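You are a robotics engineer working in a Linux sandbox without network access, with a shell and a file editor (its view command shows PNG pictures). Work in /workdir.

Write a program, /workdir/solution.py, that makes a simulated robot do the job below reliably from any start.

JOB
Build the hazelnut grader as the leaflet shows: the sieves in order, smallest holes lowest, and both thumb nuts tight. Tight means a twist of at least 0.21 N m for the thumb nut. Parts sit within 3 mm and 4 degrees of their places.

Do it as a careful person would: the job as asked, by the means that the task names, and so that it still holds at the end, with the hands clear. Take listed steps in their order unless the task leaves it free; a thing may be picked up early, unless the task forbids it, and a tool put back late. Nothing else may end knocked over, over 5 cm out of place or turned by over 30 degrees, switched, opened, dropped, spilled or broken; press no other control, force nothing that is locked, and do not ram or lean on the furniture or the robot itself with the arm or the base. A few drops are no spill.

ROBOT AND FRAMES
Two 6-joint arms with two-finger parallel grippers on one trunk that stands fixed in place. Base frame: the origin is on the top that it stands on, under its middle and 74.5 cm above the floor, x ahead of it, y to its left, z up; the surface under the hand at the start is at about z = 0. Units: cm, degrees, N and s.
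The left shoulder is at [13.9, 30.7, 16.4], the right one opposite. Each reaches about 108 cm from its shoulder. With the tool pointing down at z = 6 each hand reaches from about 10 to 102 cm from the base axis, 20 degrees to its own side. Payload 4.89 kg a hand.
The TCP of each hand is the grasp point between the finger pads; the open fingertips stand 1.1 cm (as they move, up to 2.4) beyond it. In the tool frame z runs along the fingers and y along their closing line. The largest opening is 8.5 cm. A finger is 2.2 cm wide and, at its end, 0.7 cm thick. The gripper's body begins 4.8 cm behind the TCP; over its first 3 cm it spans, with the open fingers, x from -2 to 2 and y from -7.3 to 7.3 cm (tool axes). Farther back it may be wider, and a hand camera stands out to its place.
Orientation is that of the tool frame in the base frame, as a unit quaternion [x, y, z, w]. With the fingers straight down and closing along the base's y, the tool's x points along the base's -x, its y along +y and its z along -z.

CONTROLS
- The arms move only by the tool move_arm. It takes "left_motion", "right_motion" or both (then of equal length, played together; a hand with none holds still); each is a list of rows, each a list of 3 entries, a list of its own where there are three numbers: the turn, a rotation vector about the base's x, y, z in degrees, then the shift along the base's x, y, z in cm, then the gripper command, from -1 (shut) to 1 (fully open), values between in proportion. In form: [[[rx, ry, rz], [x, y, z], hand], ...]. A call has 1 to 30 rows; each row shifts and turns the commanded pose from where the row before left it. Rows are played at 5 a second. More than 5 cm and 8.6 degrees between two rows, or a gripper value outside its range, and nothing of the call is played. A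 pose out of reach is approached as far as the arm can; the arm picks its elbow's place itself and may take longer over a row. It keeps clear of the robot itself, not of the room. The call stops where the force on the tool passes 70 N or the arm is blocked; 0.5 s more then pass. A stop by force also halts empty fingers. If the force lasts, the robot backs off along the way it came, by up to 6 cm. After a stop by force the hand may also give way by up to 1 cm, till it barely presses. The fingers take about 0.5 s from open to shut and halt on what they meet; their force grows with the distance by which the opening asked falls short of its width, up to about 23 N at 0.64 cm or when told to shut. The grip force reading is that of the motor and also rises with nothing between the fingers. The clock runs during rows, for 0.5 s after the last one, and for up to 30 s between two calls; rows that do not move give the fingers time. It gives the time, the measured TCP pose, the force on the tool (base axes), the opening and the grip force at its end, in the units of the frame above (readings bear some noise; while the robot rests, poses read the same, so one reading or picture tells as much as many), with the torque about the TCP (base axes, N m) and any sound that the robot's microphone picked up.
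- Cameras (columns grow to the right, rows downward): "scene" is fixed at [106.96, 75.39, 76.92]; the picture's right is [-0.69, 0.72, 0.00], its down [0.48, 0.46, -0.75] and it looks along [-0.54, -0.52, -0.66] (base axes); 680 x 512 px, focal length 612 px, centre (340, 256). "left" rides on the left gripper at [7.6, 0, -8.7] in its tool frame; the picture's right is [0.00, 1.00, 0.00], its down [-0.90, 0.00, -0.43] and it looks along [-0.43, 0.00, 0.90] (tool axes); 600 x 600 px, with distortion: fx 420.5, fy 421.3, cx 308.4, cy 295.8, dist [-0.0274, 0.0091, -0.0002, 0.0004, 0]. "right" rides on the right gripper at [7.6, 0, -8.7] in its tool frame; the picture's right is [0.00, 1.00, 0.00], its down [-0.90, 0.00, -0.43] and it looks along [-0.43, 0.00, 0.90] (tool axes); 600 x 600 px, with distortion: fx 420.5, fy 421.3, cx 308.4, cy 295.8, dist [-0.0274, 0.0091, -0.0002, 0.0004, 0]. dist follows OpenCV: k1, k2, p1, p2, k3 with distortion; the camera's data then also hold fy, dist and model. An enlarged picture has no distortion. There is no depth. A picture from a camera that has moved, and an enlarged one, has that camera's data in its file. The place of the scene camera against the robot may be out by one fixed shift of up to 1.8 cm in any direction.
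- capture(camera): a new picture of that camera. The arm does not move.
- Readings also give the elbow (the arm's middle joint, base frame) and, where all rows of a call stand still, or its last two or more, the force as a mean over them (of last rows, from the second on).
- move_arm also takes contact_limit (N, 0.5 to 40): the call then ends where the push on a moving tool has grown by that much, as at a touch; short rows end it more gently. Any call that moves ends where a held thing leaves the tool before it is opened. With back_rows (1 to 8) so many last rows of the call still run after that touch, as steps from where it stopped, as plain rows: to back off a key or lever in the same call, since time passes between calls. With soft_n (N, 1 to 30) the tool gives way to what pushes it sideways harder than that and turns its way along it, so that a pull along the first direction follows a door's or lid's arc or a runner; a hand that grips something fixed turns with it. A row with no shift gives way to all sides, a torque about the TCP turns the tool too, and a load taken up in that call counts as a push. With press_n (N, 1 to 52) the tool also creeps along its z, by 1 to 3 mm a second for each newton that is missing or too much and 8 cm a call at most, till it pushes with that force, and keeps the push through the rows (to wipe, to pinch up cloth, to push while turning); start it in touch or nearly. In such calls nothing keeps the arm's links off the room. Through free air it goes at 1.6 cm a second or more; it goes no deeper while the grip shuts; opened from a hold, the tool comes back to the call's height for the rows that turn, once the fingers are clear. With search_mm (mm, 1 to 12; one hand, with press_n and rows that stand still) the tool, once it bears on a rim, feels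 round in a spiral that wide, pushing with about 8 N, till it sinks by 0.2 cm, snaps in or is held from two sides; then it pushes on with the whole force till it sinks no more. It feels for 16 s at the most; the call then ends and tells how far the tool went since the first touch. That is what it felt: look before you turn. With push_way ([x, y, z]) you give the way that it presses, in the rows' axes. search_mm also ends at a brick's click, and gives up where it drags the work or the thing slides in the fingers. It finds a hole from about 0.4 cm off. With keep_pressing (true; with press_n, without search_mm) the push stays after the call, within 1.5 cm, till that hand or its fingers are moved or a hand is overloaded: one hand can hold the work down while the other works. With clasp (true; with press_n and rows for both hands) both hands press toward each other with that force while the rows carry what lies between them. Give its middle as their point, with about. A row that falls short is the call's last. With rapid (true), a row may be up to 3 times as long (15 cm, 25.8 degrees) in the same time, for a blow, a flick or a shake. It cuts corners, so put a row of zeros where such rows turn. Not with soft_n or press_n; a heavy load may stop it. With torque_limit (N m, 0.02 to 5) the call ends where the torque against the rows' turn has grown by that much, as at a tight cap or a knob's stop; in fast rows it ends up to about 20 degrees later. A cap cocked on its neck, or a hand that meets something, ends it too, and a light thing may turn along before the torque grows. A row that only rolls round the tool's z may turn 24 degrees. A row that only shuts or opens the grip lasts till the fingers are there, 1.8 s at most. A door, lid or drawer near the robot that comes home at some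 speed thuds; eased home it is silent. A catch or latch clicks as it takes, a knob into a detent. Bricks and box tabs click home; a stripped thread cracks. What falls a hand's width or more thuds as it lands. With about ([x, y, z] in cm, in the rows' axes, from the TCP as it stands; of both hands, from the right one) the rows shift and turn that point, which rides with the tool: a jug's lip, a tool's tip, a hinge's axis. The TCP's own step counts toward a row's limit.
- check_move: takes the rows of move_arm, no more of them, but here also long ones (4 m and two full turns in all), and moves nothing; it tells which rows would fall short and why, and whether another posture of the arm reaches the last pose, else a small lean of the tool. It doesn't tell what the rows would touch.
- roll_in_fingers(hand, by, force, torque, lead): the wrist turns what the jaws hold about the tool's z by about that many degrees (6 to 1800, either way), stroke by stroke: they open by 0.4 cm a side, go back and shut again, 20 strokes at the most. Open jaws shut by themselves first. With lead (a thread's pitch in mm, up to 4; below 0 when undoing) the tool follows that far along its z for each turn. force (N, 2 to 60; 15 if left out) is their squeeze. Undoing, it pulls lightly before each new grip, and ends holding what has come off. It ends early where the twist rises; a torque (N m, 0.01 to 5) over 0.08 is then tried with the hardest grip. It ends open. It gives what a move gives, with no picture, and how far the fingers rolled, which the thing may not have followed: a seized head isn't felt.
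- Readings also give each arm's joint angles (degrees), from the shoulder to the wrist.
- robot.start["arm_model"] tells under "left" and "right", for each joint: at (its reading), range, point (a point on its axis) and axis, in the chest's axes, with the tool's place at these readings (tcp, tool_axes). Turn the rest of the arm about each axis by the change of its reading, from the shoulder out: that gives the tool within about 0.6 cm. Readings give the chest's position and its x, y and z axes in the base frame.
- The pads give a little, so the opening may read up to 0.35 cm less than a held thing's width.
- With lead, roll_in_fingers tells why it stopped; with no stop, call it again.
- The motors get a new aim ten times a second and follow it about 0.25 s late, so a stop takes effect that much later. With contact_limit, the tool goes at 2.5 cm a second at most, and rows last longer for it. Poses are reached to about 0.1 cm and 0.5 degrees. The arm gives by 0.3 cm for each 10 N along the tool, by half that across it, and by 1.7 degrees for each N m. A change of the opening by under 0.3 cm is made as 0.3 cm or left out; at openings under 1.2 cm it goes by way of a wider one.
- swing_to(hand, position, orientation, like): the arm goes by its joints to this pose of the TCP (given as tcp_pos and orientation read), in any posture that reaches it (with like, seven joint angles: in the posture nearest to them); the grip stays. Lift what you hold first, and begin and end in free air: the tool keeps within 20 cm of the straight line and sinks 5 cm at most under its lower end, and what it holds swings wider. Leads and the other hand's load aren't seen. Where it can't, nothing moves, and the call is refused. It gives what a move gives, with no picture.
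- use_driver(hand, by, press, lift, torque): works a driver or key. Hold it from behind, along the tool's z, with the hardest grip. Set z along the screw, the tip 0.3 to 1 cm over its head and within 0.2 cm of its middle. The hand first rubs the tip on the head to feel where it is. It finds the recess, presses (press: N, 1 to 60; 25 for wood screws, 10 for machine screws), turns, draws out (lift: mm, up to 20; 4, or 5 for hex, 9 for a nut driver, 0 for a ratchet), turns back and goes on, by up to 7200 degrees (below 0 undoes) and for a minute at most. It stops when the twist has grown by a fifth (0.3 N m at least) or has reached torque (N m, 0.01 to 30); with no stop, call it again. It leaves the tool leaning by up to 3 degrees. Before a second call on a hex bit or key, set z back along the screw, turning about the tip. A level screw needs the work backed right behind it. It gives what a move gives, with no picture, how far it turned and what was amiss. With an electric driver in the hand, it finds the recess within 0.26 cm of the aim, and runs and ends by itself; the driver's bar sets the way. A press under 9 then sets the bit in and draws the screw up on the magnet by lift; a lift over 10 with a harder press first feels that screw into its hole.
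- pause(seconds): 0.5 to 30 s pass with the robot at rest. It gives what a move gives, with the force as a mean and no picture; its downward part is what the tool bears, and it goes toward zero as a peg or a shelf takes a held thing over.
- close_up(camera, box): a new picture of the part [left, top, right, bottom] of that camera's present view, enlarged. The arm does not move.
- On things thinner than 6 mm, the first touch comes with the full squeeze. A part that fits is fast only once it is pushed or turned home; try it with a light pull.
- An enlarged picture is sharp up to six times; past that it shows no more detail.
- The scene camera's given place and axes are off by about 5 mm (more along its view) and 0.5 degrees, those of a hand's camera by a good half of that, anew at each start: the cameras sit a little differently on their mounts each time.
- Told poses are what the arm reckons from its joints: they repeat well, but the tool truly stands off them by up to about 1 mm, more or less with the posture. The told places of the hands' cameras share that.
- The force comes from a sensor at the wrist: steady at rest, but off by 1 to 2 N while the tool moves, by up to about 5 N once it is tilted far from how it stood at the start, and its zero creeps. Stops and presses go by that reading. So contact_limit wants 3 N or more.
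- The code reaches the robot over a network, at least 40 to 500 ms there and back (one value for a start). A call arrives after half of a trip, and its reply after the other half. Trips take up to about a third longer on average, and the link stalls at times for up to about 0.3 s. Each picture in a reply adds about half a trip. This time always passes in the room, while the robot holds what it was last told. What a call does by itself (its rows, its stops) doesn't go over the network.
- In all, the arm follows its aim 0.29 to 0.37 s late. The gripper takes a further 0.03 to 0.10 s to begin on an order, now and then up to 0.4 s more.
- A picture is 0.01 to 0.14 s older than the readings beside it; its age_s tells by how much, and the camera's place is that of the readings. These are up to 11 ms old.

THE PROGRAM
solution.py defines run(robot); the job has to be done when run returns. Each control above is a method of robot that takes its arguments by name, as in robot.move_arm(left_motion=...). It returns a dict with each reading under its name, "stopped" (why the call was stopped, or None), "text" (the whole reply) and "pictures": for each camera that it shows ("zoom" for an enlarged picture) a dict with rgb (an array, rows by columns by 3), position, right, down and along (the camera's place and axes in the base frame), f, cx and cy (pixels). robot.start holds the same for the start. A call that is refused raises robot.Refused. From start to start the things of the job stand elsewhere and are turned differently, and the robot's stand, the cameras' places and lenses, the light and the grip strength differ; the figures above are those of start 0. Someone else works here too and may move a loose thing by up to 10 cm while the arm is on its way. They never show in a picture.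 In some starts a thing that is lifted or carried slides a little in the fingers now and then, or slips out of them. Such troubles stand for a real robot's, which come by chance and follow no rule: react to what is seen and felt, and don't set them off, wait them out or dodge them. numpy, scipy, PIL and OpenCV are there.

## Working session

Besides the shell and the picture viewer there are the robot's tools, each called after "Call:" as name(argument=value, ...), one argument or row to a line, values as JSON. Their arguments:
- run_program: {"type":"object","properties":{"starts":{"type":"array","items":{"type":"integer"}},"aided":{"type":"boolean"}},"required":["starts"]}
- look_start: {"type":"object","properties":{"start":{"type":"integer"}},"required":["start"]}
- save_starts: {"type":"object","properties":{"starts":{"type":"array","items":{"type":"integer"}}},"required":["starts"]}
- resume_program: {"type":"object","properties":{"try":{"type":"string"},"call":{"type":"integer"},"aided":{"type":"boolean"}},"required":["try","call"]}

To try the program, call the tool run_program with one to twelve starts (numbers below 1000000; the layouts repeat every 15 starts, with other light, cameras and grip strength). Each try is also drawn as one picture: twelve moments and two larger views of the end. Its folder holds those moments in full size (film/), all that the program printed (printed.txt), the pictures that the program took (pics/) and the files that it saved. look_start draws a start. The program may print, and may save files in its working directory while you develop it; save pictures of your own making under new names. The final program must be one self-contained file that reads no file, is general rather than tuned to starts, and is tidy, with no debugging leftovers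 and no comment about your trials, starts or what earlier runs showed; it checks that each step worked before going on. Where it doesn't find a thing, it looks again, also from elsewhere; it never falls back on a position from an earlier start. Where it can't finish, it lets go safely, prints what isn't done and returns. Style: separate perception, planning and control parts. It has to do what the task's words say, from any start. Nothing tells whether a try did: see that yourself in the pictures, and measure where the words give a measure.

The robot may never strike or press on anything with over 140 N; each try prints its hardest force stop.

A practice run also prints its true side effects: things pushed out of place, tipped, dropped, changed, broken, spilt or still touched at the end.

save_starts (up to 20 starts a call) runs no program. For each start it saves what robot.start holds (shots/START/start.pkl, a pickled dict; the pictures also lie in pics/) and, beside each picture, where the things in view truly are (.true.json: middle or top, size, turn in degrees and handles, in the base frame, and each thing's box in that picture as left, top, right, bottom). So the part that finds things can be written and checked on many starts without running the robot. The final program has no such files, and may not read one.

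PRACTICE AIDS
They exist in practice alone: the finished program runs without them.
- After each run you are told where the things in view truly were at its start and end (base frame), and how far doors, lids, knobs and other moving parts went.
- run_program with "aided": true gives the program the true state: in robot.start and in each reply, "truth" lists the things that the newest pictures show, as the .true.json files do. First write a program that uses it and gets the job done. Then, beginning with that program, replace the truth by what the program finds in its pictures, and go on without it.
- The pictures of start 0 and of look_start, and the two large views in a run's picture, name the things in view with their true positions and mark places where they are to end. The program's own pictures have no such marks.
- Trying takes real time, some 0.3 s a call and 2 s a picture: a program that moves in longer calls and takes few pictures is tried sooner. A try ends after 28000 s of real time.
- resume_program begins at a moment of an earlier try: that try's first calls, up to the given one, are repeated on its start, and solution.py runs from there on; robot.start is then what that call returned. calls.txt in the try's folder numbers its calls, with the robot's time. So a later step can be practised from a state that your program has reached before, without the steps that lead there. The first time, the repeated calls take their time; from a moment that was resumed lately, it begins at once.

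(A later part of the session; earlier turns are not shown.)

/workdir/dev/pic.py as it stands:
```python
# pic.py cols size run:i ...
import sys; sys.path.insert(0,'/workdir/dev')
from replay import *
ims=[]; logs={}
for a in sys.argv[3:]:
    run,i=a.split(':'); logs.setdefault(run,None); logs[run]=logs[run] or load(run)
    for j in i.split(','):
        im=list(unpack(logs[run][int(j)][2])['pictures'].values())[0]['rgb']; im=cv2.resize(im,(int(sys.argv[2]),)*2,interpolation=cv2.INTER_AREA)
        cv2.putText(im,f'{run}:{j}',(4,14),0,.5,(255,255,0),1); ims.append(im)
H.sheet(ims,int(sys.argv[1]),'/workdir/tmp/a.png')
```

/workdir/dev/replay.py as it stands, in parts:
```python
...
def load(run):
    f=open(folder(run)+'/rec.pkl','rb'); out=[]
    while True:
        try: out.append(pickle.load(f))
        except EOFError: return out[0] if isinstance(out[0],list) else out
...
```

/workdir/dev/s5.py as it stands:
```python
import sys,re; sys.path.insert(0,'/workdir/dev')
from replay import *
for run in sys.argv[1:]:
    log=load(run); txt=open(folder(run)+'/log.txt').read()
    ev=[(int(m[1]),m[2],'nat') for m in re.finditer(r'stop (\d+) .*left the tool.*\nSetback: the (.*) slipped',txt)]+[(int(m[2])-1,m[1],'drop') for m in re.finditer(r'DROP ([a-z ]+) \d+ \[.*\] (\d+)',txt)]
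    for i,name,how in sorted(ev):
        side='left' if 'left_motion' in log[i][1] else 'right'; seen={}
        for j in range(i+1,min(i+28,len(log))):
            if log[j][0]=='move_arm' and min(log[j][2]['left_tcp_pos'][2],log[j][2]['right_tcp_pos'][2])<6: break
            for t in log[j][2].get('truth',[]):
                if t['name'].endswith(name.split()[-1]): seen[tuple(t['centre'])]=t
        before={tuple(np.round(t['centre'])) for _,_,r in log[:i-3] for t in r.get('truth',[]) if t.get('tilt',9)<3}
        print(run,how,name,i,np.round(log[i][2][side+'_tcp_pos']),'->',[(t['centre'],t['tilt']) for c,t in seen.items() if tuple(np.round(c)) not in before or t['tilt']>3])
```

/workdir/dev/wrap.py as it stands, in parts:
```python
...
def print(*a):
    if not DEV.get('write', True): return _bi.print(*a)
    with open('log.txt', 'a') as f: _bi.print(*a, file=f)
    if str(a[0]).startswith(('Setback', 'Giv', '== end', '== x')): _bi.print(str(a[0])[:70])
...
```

Call:
run_program(
  starts=[38,39,40,41,42,43,44,45,46,47],
  aided=true,
)

```text
start 38: the program ran to its end; ended at 1038 s after 376 calls; force stops 0; side effects: gr sieve15 was dropped, not set down; gr lid was dropped, not set down; gr sieve9 was dropped, not set down; gr sieve12 was dropped, not set down; picture: runs/022_start38/film.png
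truly, at the start (base frame, cm): sieve stand middle [47.6, 15.3, 13.0], turned 88.0 degrees; catch pan middle [60.7, -4.8, 2.3], turned 87.0 degrees; sieve middle [38.7, -3.7, 2.3], turned 87.0 degrees; sieve middle [50.9, 33.5, 2.3], turned 90.0 degrees; sieve middle [59.6, -26.8, 2.3], turned 87.0 degrees; sieve middle [37.9, 47.0, 2.3], turned 90.0 degrees; sieve middle [37.6, -25.6, 2.3], turned 87.0 degrees; sieve middle [49.1, -15.2, 2.3], turned 87.0 degrees; sieve middle [50.9, 47.0, 2.3], turned 90.0 degrees; sieve lid middle [37.9, 33.5, 2.2], turned 90.0 degrees; clamp bar middle [42.9, 58.0, 1.3], turned -180.0 degrees; rubber buffer middle [56.4, 58.0, 1.4], turned 90.0 degrees; washer middle [62.9, 46.5, 1.7], turned 90.0 degrees; rubber buffer middle [62.4, 58.0, 1.4], turned 90.0 degrees; washer middle [62.9, 51.0, 1.7], turned 90.0 degrees; thumb nut middle [61.9, 31.5, 1.5], turned 90.0 degrees
truly, at the end (base frame, cm): sieve stand middle [47.6, 15.3, 13.0], turned 88.0 degrees; catch pan middle [47.5, 15.3, 3.1], turned 160.0 degrees; sieve middle [47.6, 15.3, 5.3], turned 88.0 degrees; sieve middle [47.6, 15.3, 7.5], turned 88.0 degrees; sieve middle [47.6, 15.2, 9.7], turned 88.0 degrees; sieve middle [47.6, 15.3, 11.9], turned 88.0 degrees; sieve middle [47.6, 15.2, 14.1], turned 88.0 degrees; sieve middle [47.6, 15.2, 16.3], turned 88.0 degrees; sieve middle [47.5, 15.2, 18.5], turned 88.0 degrees; sieve lid middle [47.4, 15.2, 20.6], turned 129.0 degrees; clamp bar middle [42.9, 58.0, 1.3], turned -180.0 degrees; rubber buffer middle [56.4, 58.0, 1.4], turned 90.0 degrees; washer middle [62.9, 46.5, 1.7], turned 90.0 degrees; rubber buffer middle [62.4, 58.0, 1.4], turned 90.0 degrees; washer middle [62.9, 51.0, 1.7], turned 90.0 degrees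; thumb nut middle [61.9, 31.5, 1.5], turned 90.0 degrees
Setback: the sieve is no longer under the fingers.
Setback: the sieve slipped out of the fingers.
Setback: the sieve slipped out of the fingers.
Setback: the sieve slipped out of the fingers.
Setback: the lid slipped out of the fingers.
== end call 376 t 1037.8

start 39: the program ran to its end; ended at 825 s after 352 calls; force stops 0; side effects: gr lid was dropped, not set down; gr sieve15 was dropped, not set down; gr sieve9 was dropped, not set down; gr sieve12 was dropped, not set down; picture: runs/022_start39/film.png
truly, at the start (base frame, cm): sieve stand middle [45.9, 15.5, 13.0], turned 90.0 degrees; catch pan middle [58.9, -3.1, 2.3], turned 89.0 degrees; sieve middle [36.9, -2.6, 2.3], turned 89.0 degrees; sieve middle [50.9, 33.5, 2.3], turned 90.0 degrees; sieve middle [58.4, -25.1, 2.3], turned 89.0 degrees; sieve middle [37.9, 47.0, 2.3], turned 90.0 degrees; sieve middle [36.4, -24.6, 2.3], turned 89.0 degrees; sieve middle [47.7, -13.9, 2.3], turned 89.0 degrees; sieve middle [50.9, 47.0, 2.3], turned 90.0 degrees; sieve lid middle [37.9, 33.5, 2.2], turned 90.0 degrees; clamp bar middle [42.9, 58.0, 1.3], turned -180.0 degrees; rubber buffer middle [56.4, 58.0, 1.4], turned 90.0 degrees; washer middle [62.9, 46.5, 1.7], turned 90.0 degrees; rubber buffer middle [62.4, 58.0, 1.4], turned 90.0 degrees; washer middle [62.9, 51.0, 1.7], turned 90.0 degrees; thumb nut middle [61.9, 31.5, 1.5], turned 90.0 degrees
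truly, at the end (base frame, cm): sieve stand middle [45.9, 15.5, 13.0], turned 90.0 degrees; catch pan middle [45.9, 15.5, 3.1], turned 164.0 degrees; sieve middle [45.9, 15.5, 5.3], turned 90.0 degrees; sieve middle [45.9, 15.5, 7.5], turned 90.0 degrees; sieve middle [46.0, 15.5, 9.7], turned 90.0 degrees; sieve middle [45.9, 15.6, 11.9], turned 90.0 degrees; sieve middle [45.9, 15.6, 14.1], turned 89.0 degrees; sieve middle [45.8, 15.5, 16.3], turned 90.0 degrees; sieve middle [45.9, 15.6, 18.5], turned 90.0 degrees; sieve lid middle [35.8, 32.9, 2.2], turned -51.0 degrees; clamp bar middle [42.9, 58.0, 1.3], turned -180.0 degrees; rubber buffer middle [56.4, 58.0, 1.4], turned 90.0 degrees; washer middle [62.9, 46.5, 1.7], turned 90.0 degrees; rubber buffer middle [62.4, 58.0, 1.4], turned 90.0 degrees; washer middle [62.9, 51.0, 1.7], turned 90.0 degrees; thumb nut middle [61.9, 31.5, 1.5], turned 90.0 degrees
Setback: the sieve slipped out of the fingers.
Setback: the sieve slipped out of the fingers.
Setback: the sieve slipped out of the fingers.
Setback: the lid slipped out of the fingers.
Setback: the fingers missed the lid.
Giving up
== end call 352 t 825.1

start 40: the program ran to its end; ended at 371 s after 113 calls; force stops 0; side effects: none; picture: runs/022_start40/film.png
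truly, at the start (base frame, cm): sieve stand middle [50.6, 15.4, 13.0], turned 93.0 degrees; catch pan middle [61.3, -5.1, 2.3], turned 84.0 degrees; sieve middle [39.4, -3.0, 2.3], turned 84.0 degrees; sieve middle [50.9, 33.5, 2.3], turned 90.0 degrees; sieve middle [59.1, -27.0, 2.3], turned 84.0 degrees; sieve middle [37.9, 47.0, 2.3], turned 90.0 degrees; sieve middle [37.2, -24.9, 2.3], turned 84.0 degrees; sieve middle [49.2, -15.0, 2.3], turned 84.0 degrees; sieve middle [50.9, 47.0, 2.3], turned 90.0 degrees; sieve lid middle [37.9, 33.5, 2.2], turned 90.0 degrees; clamp bar middle [42.9, 58.0, 1.3], turned -180.0 degrees; rubber buffer middle [56.4, 58.0, 1.4], turned 90.0 degrees; washer middle [62.9, 46.5, 1.7], turned 90.0 degrees; rubber buffer middle [62.4, 58.0, 1.4], turned 90.0 degrees; washer middle [62.9, 51.0, 1.7], turned 90.0 degrees; thumb nut middle [61.9, 31.5, 1.5], turned 90.0 degrees
truly, at the end (base frame, cm): sieve stand middle [50.6, 15.4, 13.0], turned 93.0 degrees; catch pan middle [49.0, 0.0, 2.3], turned 153.0 degrees; sieve middle [39.4, -3.0, 2.3], turned 84.0 degrees; sieve middle [50.9, 33.5, 2.3], turned 90.0 degrees; sieve middle [59.1, -27.0, 2.3], turned 84.0 degrees; sieve middle [37.9, 47.0, 2.3], turned 90.0 degrees; sieve middle [37.2, -24.9, 2.3], turned 84.0 degrees; sieve middle [49.2, -15.0, 2.3], turned 84.0 degrees; sieve middle [50.9, 47.0, 2.3], turned 90.0 degrees; sieve lid middle [37.9, 33.5, 2.2], turned 90.0 degrees; clamp bar middle [42.9, 58.0, 1.3], turned -180.0 degrees; rubber buffer middle [56.4, 58.0, 1.4], turned 90.0 degrees; washer middle [62.9, 46.5, 1.7], turned 90.0 degrees; rubber buffer middle [62.4, 58.0, 1.4], turned 90.0 degrees; washer middle [62.9, 51.0, 1.7], turned 90.0 degrees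; thumb nut middle [61.9, 31.5, 1.5], turned 90.0 degrees
Setback: the catch pan slipped out of the fingers.
Setback: the fingers met something at the catch pan.
Giving up
== end call 113 t 370.6

start 41: the program ran to its end; ended at 897 s after 329 calls; force stops 0; side effects: none; picture: runs/022_start41/film.png
truly, at the start (base frame, cm): sieve stand middle [47.2, 15.6, 13.0], turned 91.0 degrees; catch pan middle [59.6, -4.0, 2.3], turned 87.0 degrees; sieve middle [37.6, -3.0, 2.3], turned 87.0 degrees; sieve middle [50.9, 33.5, 2.3], turned 90.0 degrees; sieve middle [58.6, -26.0, 2.3], turned 87.0 degrees; sieve middle [37.9, 47.0, 2.3], turned 90.0 degrees; sieve middle [36.6, -25.0, 2.3], turned 87.0 degrees; sieve middle [48.1, -14.5, 2.3], turned 87.0 degrees; sieve middle [50.9, 47.0, 2.3], turned 90.0 degrees; sieve lid middle [37.9, 33.5, 2.2], turned 90.0 degrees; clamp bar middle [42.9, 58.0, 1.3], turned -180.0 degrees; rubber buffer middle [56.4, 58.0, 1.4], turned 90.0 degrees; washer middle [62.9, 46.5, 1.7], turned 90.0 degrees; rubber buffer middle [62.4, 58.0, 1.4], turned 90.0 degrees; washer middle [62.9, 51.0, 1.7], turned 90.0 degrees; thumb nut middle [61.9, 31.5, 1.5], turned 90.0 degrees
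truly, at the end (base frame, cm): sieve stand middle [47.2, 15.6, 13.0], turned 91.0 degrees; catch pan middle [47.3, 15.6, 3.1], turned 13.0 degrees; sieve middle [47.3, 15.5, 5.3], turned 92.0 degrees; sieve middle [47.2, 15.5, 7.5], turned 92.0 degrees; sieve middle [47.2, 15.4, 9.7], turned 89.0 degrees; sieve middle [47.3, 15.5, 11.9], turned 91.0 degrees; sieve middle [47.3, 15.5, 14.1], turned 91.0 degrees; sieve middle [47.3, 15.6, 16.3], turned 91.0 degrees; sieve middle [60.1, 25.0, 2.0], turned 138.0 degrees; sieve lid middle [37.9, 33.5, 2.2], turned 90.0 degrees; clamp bar middle [42.9, 58.0, 1.3], turned -180.0 degrees; rubber buffer middle [56.4, 58.0, 1.4], turned 90.0 degrees; washer middle [62.9, 46.5, 1.7], turned 90.0 degrees; rubber buffer middle [62.4, 58.0, 1.4], turned 90.0 degrees; washer middle [62.9, 51.0, 1.7], turned 90.0 degrees; thumb nut middle [62.7, 32.6, 1.5], turned 75.0 degrees
Setback: the sieve slipped out of the fingers.
Setback: the sieve slipped out of the fingers.
Setback: the sieve slipped out of the fingers.
Setback: a sieve is nowhere to be seen.
Giving up
== end call 329 t 896.5

start 42: the program ran to its end; ended at 901 s after 381 calls; force stops 0; side effects: gr lid was dropped, not set down; gr sieve9 was dropped, not set down; gr sieve12 was dropped, not set down; gr sieve15 was dropped, not set down; picture: runs/022_start42/film.png
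truly, at the start (base frame, cm): sieve stand middle [45.9, 15.5, 13.0], turned 90.0 degrees; catch pan middle [58.0, -4.2, 2.3], turned 92.0 degrees; sieve middle [36.0, -5.0, 2.3], turned 92.0 degrees; sieve middle [50.9, 33.5, 2.3], turned 90.0 degrees; sieve middle [58.8, -26.2, 2.3], turned 92.0 degrees; sieve middle [37.9, 47.0, 2.3], turned 90.0 degrees; sieve middle [36.8, -27.0, 2.3], turned 92.0 degrees; sieve middle [47.4, -15.6, 2.3], turned 92.0 degrees; sieve middle [50.9, 47.0, 2.3], turned 90.0 degrees; sieve lid middle [37.9, 33.5, 2.2], turned 90.0 degrees; clamp bar middle [42.9, 58.0, 1.3], turned -180.0 degrees; rubber buffer middle [56.4, 58.0, 1.4], turned 90.0 degrees; washer middle [62.9, 46.5, 1.7], turned 90.0 degrees; rubber buffer middle [62.4, 58.0, 1.4], turned 90.0 degrees; washer middle [62.9, 51.0, 1.7], turned 90.0 degrees; thumb nut middle [61.9, 31.5, 1.5], turned 90.0 degrees
truly, at the end (base frame, cm): sieve stand middle [45.9, 15.5, 13.0], turned 90.0 degrees; catch pan middle [45.9, 15.5, 3.1], turned 167.0 degrees; sieve middle [45.9, 15.5, 5.3], turned 89.0 degrees; sieve middle [45.9, 15.5, 7.5], turned 90.0 degrees; sieve middle [45.9, 15.5, 9.7], turned 90.0 degrees; sieve middle [46.0, 15.5, 11.9], turned 90.0 degrees; sieve middle [46.1, 15.5, 14.1], turned 90.0 degrees; sieve middle [46.1, 15.5, 16.3], turned 90.0 degrees; sieve middle [46.1, 15.5, 18.5], turned 89.0 degrees; sieve lid middle [46.0, 15.5, 20.6], turned -106.0 degrees; clamp bar middle [42.9, 58.0, 1.3], turned 180.0 degrees; rubber buffer middle [56.4, 58.0, 1.4], turned 90.0 degrees; washer middle [62.9, 46.5, 1.7], turned 90.0 degrees; rubber buffer middle [62.4, 58.0, 1.4], turned 90.0 degrees; washer middle [62.9, 51.0, 1.7], turned 90.0 degrees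; thumb nut middle [62.2, 31.5, 1.5], turned 92.0 degrees
Setback: the sieve slipped out of the fingers.
Setback: the sieve slipped out of the fingers.
Setback: the sieve slipped out of the fingers.
Setback: the sieve slipped out of the fingers.
Setback: the lid slipped out of the fingers.
== end call 381 t 901.4

start 43: the program ran to its end; ended at 599 s after 239 calls; force stops 0; side effects: none; picture: runs/022_start43/film.png
truly, at the start (base frame, cm): sieve stand middle [45.9, 15.5, 13.0], turned 90.0 degrees; catch pan middle [58.9, -5.4, 2.3], turned 89.0 degrees; sieve middle [36.9, -5.1, 2.3], turned 89.0 degrees; sieve middle [50.9, 33.5, 2.3], turned 90.0 degrees; sieve middle [58.5, -27.4, 2.3], turned 89.0 degrees; sieve middle [37.9, 47.0, 2.3], turned 90.0 degrees; sieve middle [36.5, -27.1, 2.3], turned 89.0 degrees; sieve middle [47.7, -16.3, 2.3], turned 89.0 degrees; sieve middle [50.9, 47.0, 2.3], turned 90.0 degrees; sieve lid middle [37.9, 33.5, 2.2], turned 90.0 degrees; clamp bar middle [42.9, 58.0, 1.3], turned -180.0 degrees; rubber buffer middle [56.4, 58.0, 1.4], turned 90.0 degrees; washer middle [62.9, 46.5, 1.7], turned 90.0 degrees; rubber buffer middle [62.4, 58.0, 1.4], turned 90.0 degrees; washer middle [62.9, 51.0, 1.7], turned 90.0 degrees; thumb nut middle [61.9, 31.5, 1.5], turned 90.0 degrees
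truly, at the end (base frame, cm): sieve stand middle [45.9, 15.5, 13.0], turned 90.0 degrees; catch pan middle [45.9, 15.5, 3.1], turned 13.0 degrees; sieve middle [45.9, 15.4, 5.3], turned 90.0 degrees; sieve middle [46.0, 15.4, 7.5], turned 90.0 degrees; sieve middle [46.0, 15.4, 9.7], turned 90.0 degrees; sieve middle [33.0, 45.4, 2.3], turned 105.0 degrees; sieve middle [36.5, -27.1, 2.3], turned 89.0 degrees; sieve middle [47.7, -16.3, 2.3], turned 89.0 degrees; sieve middle [50.9, 47.0, 2.3], turned 90.0 degrees; sieve lid middle [37.8, 33.3, 2.2], turned 89.0 degrees; clamp bar middle [42.9, 58.0, 1.3], turned -180.0 degrees; rubber buffer middle [56.4, 58.0, 1.4], turned 90.0 degrees; washer middle [62.9, 46.5, 1.7], turned 90.0 degrees; rubber buffer middle [62.4, 58.0, 1.4], turned 90.0 degrees; washer middle [62.9, 51.0, 1.7], turned 90.0 degrees; thumb nut middle [61.9, 31.5, 1.5], turned 90.0 degrees
Setback: the sieve slipped out of the fingers.
Setback: the sieve slipped out of the fingers.
Setback: a sieve is nowhere to be seen.
Giving up
== end call 239 t 599.0

start 44: the program ran to its end; ended at 436 s after 149 calls; force stops 0; side effects: none; picture: runs/022_start44/film.png
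truly, at the start (base frame, cm): sieve stand middle [45.9, 15.5, 13.0], turned 90.0 degrees; catch pan middle [59.5, -4.9, 2.3], turned 86.0 degrees; sieve middle [37.6, -3.4, 2.3], turned 86.0 degrees; sieve middle [50.9, 33.5, 2.3], turned 90.0 degrees; sieve middle [58.1, -26.8, 2.3], turned 86.0 degrees; sieve middle [37.9, 47.0, 2.3], turned 90.0 degrees; sieve middle [36.2, -25.4, 2.3], turned 86.0 degrees; sieve middle [47.8, -15.1, 2.3], turned 86.0 degrees; sieve middle [50.9, 47.0, 2.3], turned 90.0 degrees; sieve lid middle [37.9, 33.5, 2.2], turned 90.0 degrees; clamp bar middle [42.9, 58.0, 1.3], turned -180.0 degrees; rubber buffer middle [56.4, 58.0, 1.4], turned 90.0 degrees; washer middle [62.9, 46.5, 1.7], turned 90.0 degrees; rubber buffer middle [62.4, 58.0, 1.4], turned 90.0 degrees; washer middle [62.9, 51.0, 1.7], turned 90.0 degrees; thumb nut middle [61.9, 31.5, 1.5], turned 90.0 degrees
truly, at the end (base frame, cm): sieve stand middle [45.9, 15.5, 13.0], turned 90.0 degrees; catch pan middle [45.9, 15.6, 3.1], turned 160.0 degrees; sieve middle [33.1, 8.7, 1.5], turned 160.0 degrees; sieve middle [50.9, 33.5, 2.3], turned 90.0 degrees; sieve middle [58.1, -26.8, 2.3], turned 86.0 degrees; sieve middle [37.9, 47.0, 2.3], turned 90.0 degrees; sieve middle [36.2, -25.4, 2.3], turned 86.0 degrees; sieve middle [47.8, -15.1, 2.3], turned 86.0 degrees; sieve middle [50.9, 47.0, 2.3], turned 90.0 degrees; sieve lid middle [37.9, 33.5, 2.2], turned 90.0 degrees; clamp bar middle [42.9, 58.0, 1.3], turned -180.0 degrees; rubber buffer middle [56.4, 58.0, 1.4], turned 90.0 degrees; washer middle [62.9, 46.5, 1.7], turned 90.0 degrees; rubber buffer middle [62.4, 58.0, 1.4], turned 90.0 degrees; washer middle [62.9, 51.0, 1.7], turned 90.0 degrees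; thumb nut middle [61.9, 31.5, 1.5], turned 90.0 degrees
Setback: the sieve slipped out of the fingers.
Setback: a sieve is nowhere to be seen.
Giving up
== end call 149 t 436.3

start 45: the program ran to its end; ended at 1015 s after 366 calls; force stops 0; side effects: gr sieve12 was dropped, not set down; gr sieve14 was dropped, not set down; gr sieve11 was dropped, not set down; gr pan was dropped, not set down; picture: runs/022_start45/film.png
truly, at the start (base frame, cm): sieve stand middle [45.9, 15.5, 13.0], turned 90.0 degrees; catch pan middle [60.4, -4.4, 2.3], turned 92.0 degrees; sieve middle [38.4, -5.2, 2.3], turned 92.0 degrees; sieve middle [50.9, 33.5, 2.3], turned 90.0 degrees; sieve middle [61.2, -26.4, 2.3], turned 92.0 degrees; sieve middle [37.9, 47.0, 2.3], turned 90.0 degrees; sieve middle [39.2, -27.2, 2.3], turned 92.0 degrees; sieve middle [49.8, -15.8, 2.3], turned 92.0 degrees; sieve middle [50.9, 47.0, 2.3], turned 90.0 degrees; sieve lid middle [37.9, 33.5, 2.2], turned 90.0 degrees; clamp bar middle [42.9, 58.0, 1.3], turned -180.0 degrees; rubber buffer middle [56.4, 58.0, 1.4], turned 90.0 degrees; washer middle [62.9, 46.5, 1.7], turned 90.0 degrees; rubber buffer middle [62.4, 58.0, 1.4], turned 90.0 degrees; washer middle [62.9, 51.0, 1.7], turned 90.0 degrees; thumb nut middle [61.9, 31.5, 1.5], turned 90.0 degrees
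truly, at the end (base frame, cm): sieve stand middle [45.9, 15.5, 13.0], turned 90.0 degrees; catch pan middle [45.9, 15.5, 3.1], turned 139.0 degrees; sieve middle [46.0, 15.6, 5.3], turned 90.0 degrees; sieve middle [46.0, 15.5, 7.5], turned 90.0 degrees; sieve middle [45.9, 15.5, 9.7], turned 90.0 degrees; sieve middle [46.0, 15.5, 11.9], turned 90.0 degrees; sieve middle [46.0, 15.5, 14.1], turned 91.0 degrees; sieve middle [46.0, 15.5, 16.3], turned 90.0 degrees; sieve middle [50.9, 47.0, 2.3], turned 90.0 degrees; sieve lid middle [38.3, 34.0, 2.2], turned 99.0 degrees; clamp bar middle [42.9, 58.0, 1.3], turned -180.0 degrees; rubber buffer middle [56.4, 58.0, 1.4], turned 90.0 degrees; washer middle [62.9, 46.5, 1.7], turned 90.0 degrees; rubber buffer middle [62.4, 58.0, 1.4], turned 90.0 degrees; washer middle [62.9, 51.0, 1.7], turned 90.0 degrees; thumb nut middle [61.9, 31.5, 1.5], turned 90.0 degrees
Setback: the catch pan slipped out of the fingers.
Setback: a catch pan is nowhere to be seen.
Setback: the sieve slipped out of the fingers.
Setback: the sieve slipped out of the fingers.
Setback: the sieve slipped out of the fingers.
== end call 366 t 1015.0

start 46: the program ran to its end; ended at 848 s after 346 calls; force stops 0; side effects: none; picture: runs/022_start46/film.png
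truly, at the start (base frame, cm): sieve stand middle [47.5, 15.4, 13.0], turned 87.0 degrees; catch pan middle [60.5, -4.2, 2.3], turned 89.0 degrees; sieve middle [38.5, -3.7, 2.3], turned 89.0 degrees; sieve middle [50.9, 33.5, 2.3], turned 90.0 degrees; sieve middle [59.9, -26.2, 2.3], turned 89.0 degrees; sieve middle [37.9, 47.0, 2.3], turned 90.0 degrees; sieve middle [37.9, -25.7, 2.3], turned 89.0 degrees; sieve middle [49.2, -15.0, 2.3], turned 89.0 degrees; sieve middle [50.9, 47.0, 2.3], turned 90.0 degrees; sieve lid middle [37.9, 33.5, 2.2], turned 90.0 degrees; clamp bar middle [42.9, 58.0, 1.3], turned -180.0 degrees; rubber buffer middle [56.4, 58.0, 1.4], turned 90.0 degrees; washer middle [62.9, 46.5, 1.7], turned 90.0 degrees; rubber buffer middle [62.4, 58.0, 1.4], turned 90.0 degrees; washer middle [62.9, 51.0, 1.7], turned 90.0 degrees; thumb nut middle [61.9, 31.5, 1.5], turned 90.0 degrees
truly, at the end (base frame, cm): sieve stand middle [47.5, 15.4, 13.0], turned 87.0 degrees; catch pan middle [47.5, 15.5, 3.1], turned 160.0 degrees; sieve middle [47.5, 15.5, 5.3], turned 88.0 degrees; sieve middle [47.6, 15.5, 7.5], turned 87.0 degrees; sieve middle [47.6, 15.4, 9.7], turned 87.0 degrees; sieve middle [47.6, 15.4, 11.9], turned 87.0 degrees; sieve middle [47.5, 15.4, 14.1], turned 87.0 degrees; sieve middle [47.5, 15.4, 16.3], turned 87.0 degrees; sieve middle [53.9, 30.7, 2.3], turned 56.0 degrees; sieve lid middle [37.9, 33.5, 2.2], turned 90.0 degrees; clamp bar middle [42.9, 58.0, 1.3], turned -180.0 degrees; rubber buffer middle [56.4, 58.0, 1.4], turned 90.0 degrees; washer middle [62.9, 46.5, 1.7], turned 90.0 degrees; rubber buffer middle [62.4, 58.0, 1.4], turned 90.0 degrees; washer middle [62.9, 51.0, 1.7], turned 90.0 degrees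; thumb nut middle [61.9, 31.5, 1.5], turned 90.0 degrees
Setback: the sieve slipped out of the fingers.
Setback: the sieve slipped out of the fingers.
Setback: the sieve slipped out of the fingers.
Setback: the sieve slipped out of the fingers.
Setback: the fingers met something at the sieve.
Giving up
== end call 346 t 848.3

start 47: the program ran to its end; ended at 849 s after 347 calls; force stops 0; side effects: gr sieve12 was dropped, not set down; gr sieve9 was dropped, not set down; gr lid was dropped, not set down; gr sieve15 was dropped, not set down; picture: runs/022_start47/film.png
truly, at the start (base frame, cm): sieve stand middle [47.1, 15.2, 13.0], turned 89.0 degrees; catch pan middle [61.0, -2.7, 2.3], turned 90.0 degrees; sieve middle [39.0, -2.6, 2.3], turned 90.0 degrees; sieve middle [50.9, 33.5, 2.3], turned 90.0 degrees; sieve middle [61.0, -24.7, 2.3], turned 90.0 degrees; sieve middle [37.9, 47.0, 2.3], turned 90.0 degrees; sieve middle [39.0, -24.6, 2.3], turned 90.0 degrees; sieve middle [50.0, -13.6, 2.3], turned 90.0 degrees; sieve middle [50.9, 47.0, 2.3], turned 90.0 degrees; sieve lid middle [37.9, 33.5, 2.2], turned 90.0 degrees; clamp bar middle [42.9, 58.0, 1.3], turned -180.0 degrees; rubber buffer middle [56.4, 58.0, 1.4], turned 90.0 degrees; washer middle [62.9, 46.5, 1.7], turned 90.0 degrees; rubber buffer middle [62.4, 58.0, 1.4], turned 90.0 degrees; washer middle [62.9, 51.0, 1.7], turned 90.0 degrees; thumb nut middle [61.9, 31.5, 1.5], turned 90.0 degrees
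truly, at the end (base frame, cm): sieve stand middle [47.1, 15.2, 13.0], turned 89.0 degrees; catch pan middle [47.1, 15.3, 3.1], turned 165.0 degrees; sieve middle [47.1, 15.2, 5.3], turned 89.0 degrees; sieve middle [47.1, 15.2, 7.5], turned 89.0 degrees; sieve middle [47.1, 15.2, 9.7], turned 89.0 degrees; sieve middle [47.1, 15.2, 11.9], turned 89.0 degrees; sieve middle [47.1, 15.2, 14.1], turned 89.0 degrees; sieve middle [47.1, 15.2, 16.3], turned 89.0 degrees; sieve middle [47.1, 15.2, 18.5], turned 89.0 degrees; sieve lid middle [47.1, 15.1, 20.6], turned 142.0 degrees; clamp bar middle [42.9, 58.0, 1.3], turned -180.0 degrees; rubber buffer middle [56.4, 58.0, 1.4], turned 90.0 degrees; washer middle [62.9, 46.5, 1.7], turned 90.0 degrees; rubber buffer middle [62.4, 58.0, 1.4], turned 90.0 degrees; washer middle [62.9, 51.0, 1.7], turned 90.0 degrees; thumb nut middle [61.9, 31.5, 1.5], turned 90.0 degrees
Setback: the sieve slipped out of the fingers.
Setback: the sieve slipped out of the fingers.
Setback: the sieve slipped out of the fingers.
Setback: the lid slipped out of the fingers.
== end call 347 t 849.2
```

```bash
cd /workdir && ls runs | grep 022 | tr '\n' ' ' && echo && sed -i 's/DROP (\[a-z \]+) \\d+ \\\[/DROP ([a-z ]+) \\d+ \\[/' dev/s5.py && python dev/s5.py $(for i in $(seq 38 47); do echo 22_$i; done) 2>&1 | cut -c1-210
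```

```text
022_start38 022_start39 022_start40 022_start41 022_start42 022_start43 022_start44 022_start45 022_start46 022_start47 
22_38 drop sieve 101 [49. 20. 33.] -> [([57.6, 12.4, 2.3], 12)]
22_38 drop sieve 199 [39. 38. 33.] -> [([39.3, 43.4, 2.3], 0)]
22_38 drop sieve 298 [54. 38. 33.] -> []
22_38 drop lid 342 [45. 25. 33.] -> [([42.1, 28.6, 2.6], 6)]
22_39 drop sieve 74 [43.  6. 33.] -> [([37.7, 0.0, 2.3], 0)]
22_39 drop sieve 170 [36. 38. 33.] -> [([38.9, 43.8, 2.3], 0)]
22_39 drop sieve 268 [50. 15. 33.] -> [([45.8, 15.3, 18.8], 7), ([45.8, 15.3, 20.9], 7), ([46.0, 22.5, 30.7], 0), ([45.9, 15.5, 20.7], 0), ([45.8, 15.6, 20.0], 0), ([46.0, 15.6, 19.4], 0)]
22_39 drop lid 312 [46. 21. 33.] -> [([35.7, 31.6, 2.2], 180)]
22_40 drop catch pan 53 [55.  2. 33.] -> [([49.0, 0.0, 2.3], 180)]
22_41 drop sieve 75 [44.  5. 33.] -> [([38.6, 1.5, 2.3], 1)]
22_41 drop sieve 170 [47. 13. 33.] -> [([47.1, 15.5, 9.7], 0), ([47.4, 15.4, 12.2], 8), ([47.5, 15.3, 12.2], 8), ([47.4, 15.2, 14.2], 8), ([53.8, 13.1, 30.6], 0), ([47.3, 15.4, 14.2], 0), ([47.3, 15.4, 13.4], 0
22_41 drop sieve 264 [52. 21. 33.] -> [([60.1, 25.0, 2.0], 174)]
22_42 drop sieve 75 [46. 10. 33.] -> [([40.1, 6.5, 3.1], 0)]
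22_42 nat sieve 152 [ 54. -27.  22.] -> [([60.0, -26.6, 2.3], 0)]
22_42 drop sieve 205 [40. 30. 33.] -> [([43.4, 36.3, 3.0], 11), ([43.3, 36.3, 3.0], 11), ([43.3, 36.3, 5.0], 11), ([45.9, 15.6, 14.2], 0), ([45.8, 15.5, 13.5], 0)]
22_42 drop sieve 303 [52. 35. 33.] -> [([49.6, 37.1, 2.3], 0)]
22_42 drop lid 347 [50. 18. 33.] -> [([59.7, 33.5, 3.2], 14)]
22_43 drop sieve 75 [43.  3. 33.] -> [([38.0, 0.7, 2.3], 0)]
22_43 drop sieve 170 [36. 38. 33.] -> [([33.0, 45.4, 2.3], 180)]
22_44 drop sieve 74 [46. 18. 33.] -> [([33.1, 8.7, 1.5], 180)]
22_45 drop catch pan 54 [47. 11. 33.] -> [([54.5, 8.6, 2.5], 15)]
22_45 drop sieve 199 [ 54. -19.  33.] -> [([59.6, -23.5, 2.3], 0)]
22_45 drop sieve 251 [39. 35. 33.] -> [([41.0, 41.3, 2.9], 8)]
22_45 drop sieve 327 [51. -5. 33.] -> [([48.5, -8.7, 2.3], 0)]
22_46 drop sieve 74 [38.  4. 33.] -> [([40.6, -0.6, 2.3], 0)]
22_46 nat sieve 127 [54. 30. 33.] -> [([50.9, 33.4, 2.3], 0)]
22_46 drop sieve 208 [37. 40. 33.] -> [([39.2, 44.3, 2.3], 0)]
22_46 drop sieve 306 [51. 19. 33.] -> [([53.9, 30.7, 2.3], 180), ([53.9, 30.7, 2.2], 180)]
22_47 drop sieve 74 [48. 20. 33.] -> [([56.4, 20.8, 2.4], 13)]
22_47 drop sieve 171 [39. 38. 33.] -> [([40.4, 42.2, 2.8], 7)]
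22_47 drop sieve 269 [54. 38. 33.] -> [([51.1, 45.6, 2.3], 0)]
22_47 drop lid 313 [46. 24. 33.] -> [([43.2, 27.6, 2.7], 7)]
```

```bash
cd /workdir && for r in 39 40 41 43 44 45 46; do echo == $r; grep -v '^   \(down\|placed\)\|^== [0-9]' runs/022_start$r/log.txt | tail -n 7 | cut -c1-140; done; ls runs/022_start38; ls runs/021_start26
```

```text
== 39
Setback: the lid slipped out of the fingers.
   over [-0.08  0.12 -0.16] 0.8 0.52 0.66
Setback: the fingers missed the lid.
   over [-0.1   0.03 -0.15] 0.9 0.55 0.9
Giving up the fingers met something at the lid
== f8 call 349 t 817.1
== end call 352 t 825.1
== 40
Setback: the catch pan slipped out of the fingers.
   over [-0.61 -0.34  0.97] 0.1 0.31 0.55
Setback: the fingers met something at the catch pan.
   over [-0.62 -0.35  0.97] 0.1 0.32 0.55
Giving up the fingers met something at the catch pan
== f0 call 110 t 361.8
== end call 113 t 370.6
== 41
Setback: the sieve slipped out of the fingers.
   over [-0.08 -0.16 -1.24] 5.2 0.28 0.74
Setback: a sieve is nowhere to be seen.
   over [-0.28  0.07 -1.12] 5.7 0.29 0.58
Giving up a sieve is nowhere to be seen
== f7 call 327 t 889.5
== end call 329 t 896.5
== 43
Setback: the sieve slipped out of the fingers.
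   over [-0.19 -0.07 -1.04] 6.3 0.39 0.94
Setback: a sieve is nowhere to be seen.
   over [-0.2  -0.03 -1.03] 6.2 0.39 0.92
Giving up a sieve is nowhere to be seen
== f4 call 237 t 593.2
== end call 239 t 599.0
== 44
Setback: the sieve slipped out of the fingers.
   over [-0.21  0.07 -0.91] 7.5 0.39 0.7
Setback: a sieve is nowhere to be seen.
   over [-0.22  0.07 -1.01] 6.8 0.38 0.71
Giving up a sieve is nowhere to be seen
== f1 call 147 t 430.1
== end call 149 t 436.3
== 45
   DROP sieve 13 [39.41, 35.36, 32.97] 252
Setback: the sieve slipped out of the fingers.
   over [-0.25  0.08 -1.44] 1.7 0.41 0.95
   DROP sieve 12 [51.12, -5.24, 32.94] 328
Setback: the sieve slipped out of the fingers.
   over [-0.1  -0.02 -1.52] 2.4 0.4 0.87
== end call 366 t 1015.0
== 46
Setback: the sieve slipped out of the fingers.
   over [-0.25  0.01 -1.2 ] 6.1 0.31 0.81
Setback: the fingers met something at the sieve.
   over [-0.29 -0.01 -1.23] 5.2 0.32 0.68
Giving up the fingers met something at the sieve
== f7 call 343 t 841.0
== end call 346 t 848.3
calls.txt
film
film.png
log.txt
pics
printed.txt
rec.pkl
solution.py
state_0.pkl
state_1.pkl
state_2.pkl
state_3.pkl
state_4.pkl
state_5.pkl
state_6.pkl
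state_7.pkl
state_8.pkl
state_9.pkl
state_end.pkl
calls.txt
film
film.png
log.txt
pics
printed.txt
rec.pkl
solution.py
state_0.pkl
state_1.pkl
state_10.pkl
state_11.pkl
state_12.pkl
state_13.pkl
state_14.pkl
state_15.pkl
state_16.pkl
state_2.pkl
state_3.pkl
state_4.pkl
state_5.pkl
state_6.pkl
state_7.pkl
state_8.pkl
state_9.pkl
state_end.pkl
```

```bash
cd /workdir && for a in "22_40 54 100" "22_46 307 340" "22_39 313 345" "22_43 171 200" "22_44 75 110" "22_41 265 295"; do echo $a: $(python dev/replay.py $a | grep 'close_up' | awk '{print $1}' | tr '\n' ' '); done; python - <<'E'
import pickle,json
d=pickle.load(open('/workdir/shots/0/start.pkl','rb')); print(json.dumps(d['arm_model'])[:2500])
E
```

```text
22_40 54 100: 58 60 62 63 64 65 66 69 70 71 72 73 74 77 80 87 89 91 92 93 94 95 98 99 100
22_46 307 340: 311 313 315 316 317 320 323 330 332 334 335 336 339
22_39 313 345: 317 319 321 322 325 328 337 339 341 342 345
22_43 171 200: 175 177 179 180 181 182 185 186 187 189 191 193 195 198
22_44 75 110: 79 81 83 84 85 86 87 90 91 92 93 95 96 98 100 102 105 108
22_41 265 295: 269 271 273 274 277 279 280 282 284 286 287 290 293
{"left": {"at": [-35.22, -16.91, 0.0, 112.95, 95.82, 90.03, -35.29], "range": [[-170.0, 170.0], [-95.0, 112.0], [0.0, 0.0], [2.0, 164.0], [-66.0, 273.0], [-170.0, 170.0], [-175.0, 175.0]], "point": [[6.0, 42.0, 0.0], [13.96, 30.73, 0.0], [13.96, 30.73, 0.0], [-3.69, 34.3, 40.67], [28.15, 56.78, 36.54], [35.48, 46.4, 36.54], [43.61, 52.15, 26.5]], "axis": [[0.0, 0.0, -1.0], [-0.5766, 0.817, 0.0], [0.0, 0.0, 0.0], [-0.5766, 0.817, 0.0], [0.5766, -0.817, 0.0], [0.817, 0.5766, -0.004], [0.0036, 0.002, 1.0]], "slides": [false, false, false, false, false, false, false], "tcp": [43.56, 52.12, 12.29], "tool_axes": [[-1.0, 0.0013, 0.0036], [0.0013, 1.0, -0.002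], [-0.0036, -0.002, -1.0]]}, "right": {"at": [39.96, 6.52, 0.0, 81.69, 88.18, 90.07, 40.23], "range": [[-170.0, 170.0], [-95.0, 112.0], [0.0, 0.0], [2.0, 164.0], [-66.0, 273.0], [-170.0, 170.0], [-175.0, 175.0]], "point": [[6.0, -42.0, 0.0], [-2.86, -31.42, 0.0], [-2.86, -31.42, 0.0], [9.25, -38.36, 42.23], [39.28, -13.2, 43.45], [31.12, -3.47, 43.45], [38.79, 2.94, 33.45]], "axis": [[0.0, 0.0, 1.0], [-0.6423, 0.7665, 0.0], [0.0, 0.0, 0.0], [-0.6423, 0.7665, 0.0], [0.6423, -0.7665, 0.0], [-0.7665, -0.6423, 0.0006], [0.0003, -0.0014, -1.0]], "slides": [false, false, false, false, false, false, false], "tcp": [38.8, 2.92, 19.24], "tool_axes": [[-1.0, 0.0048, -0.0003], [0.0048, 1.0, -0.0014], [0.0003, -0.0014, -1.0]]}}
```

```bash
cd /workdir && python dev/pic.py 3 560 22_40:77,80 22_46:320,323 22_39:325,328
```

```text
(no output)
```

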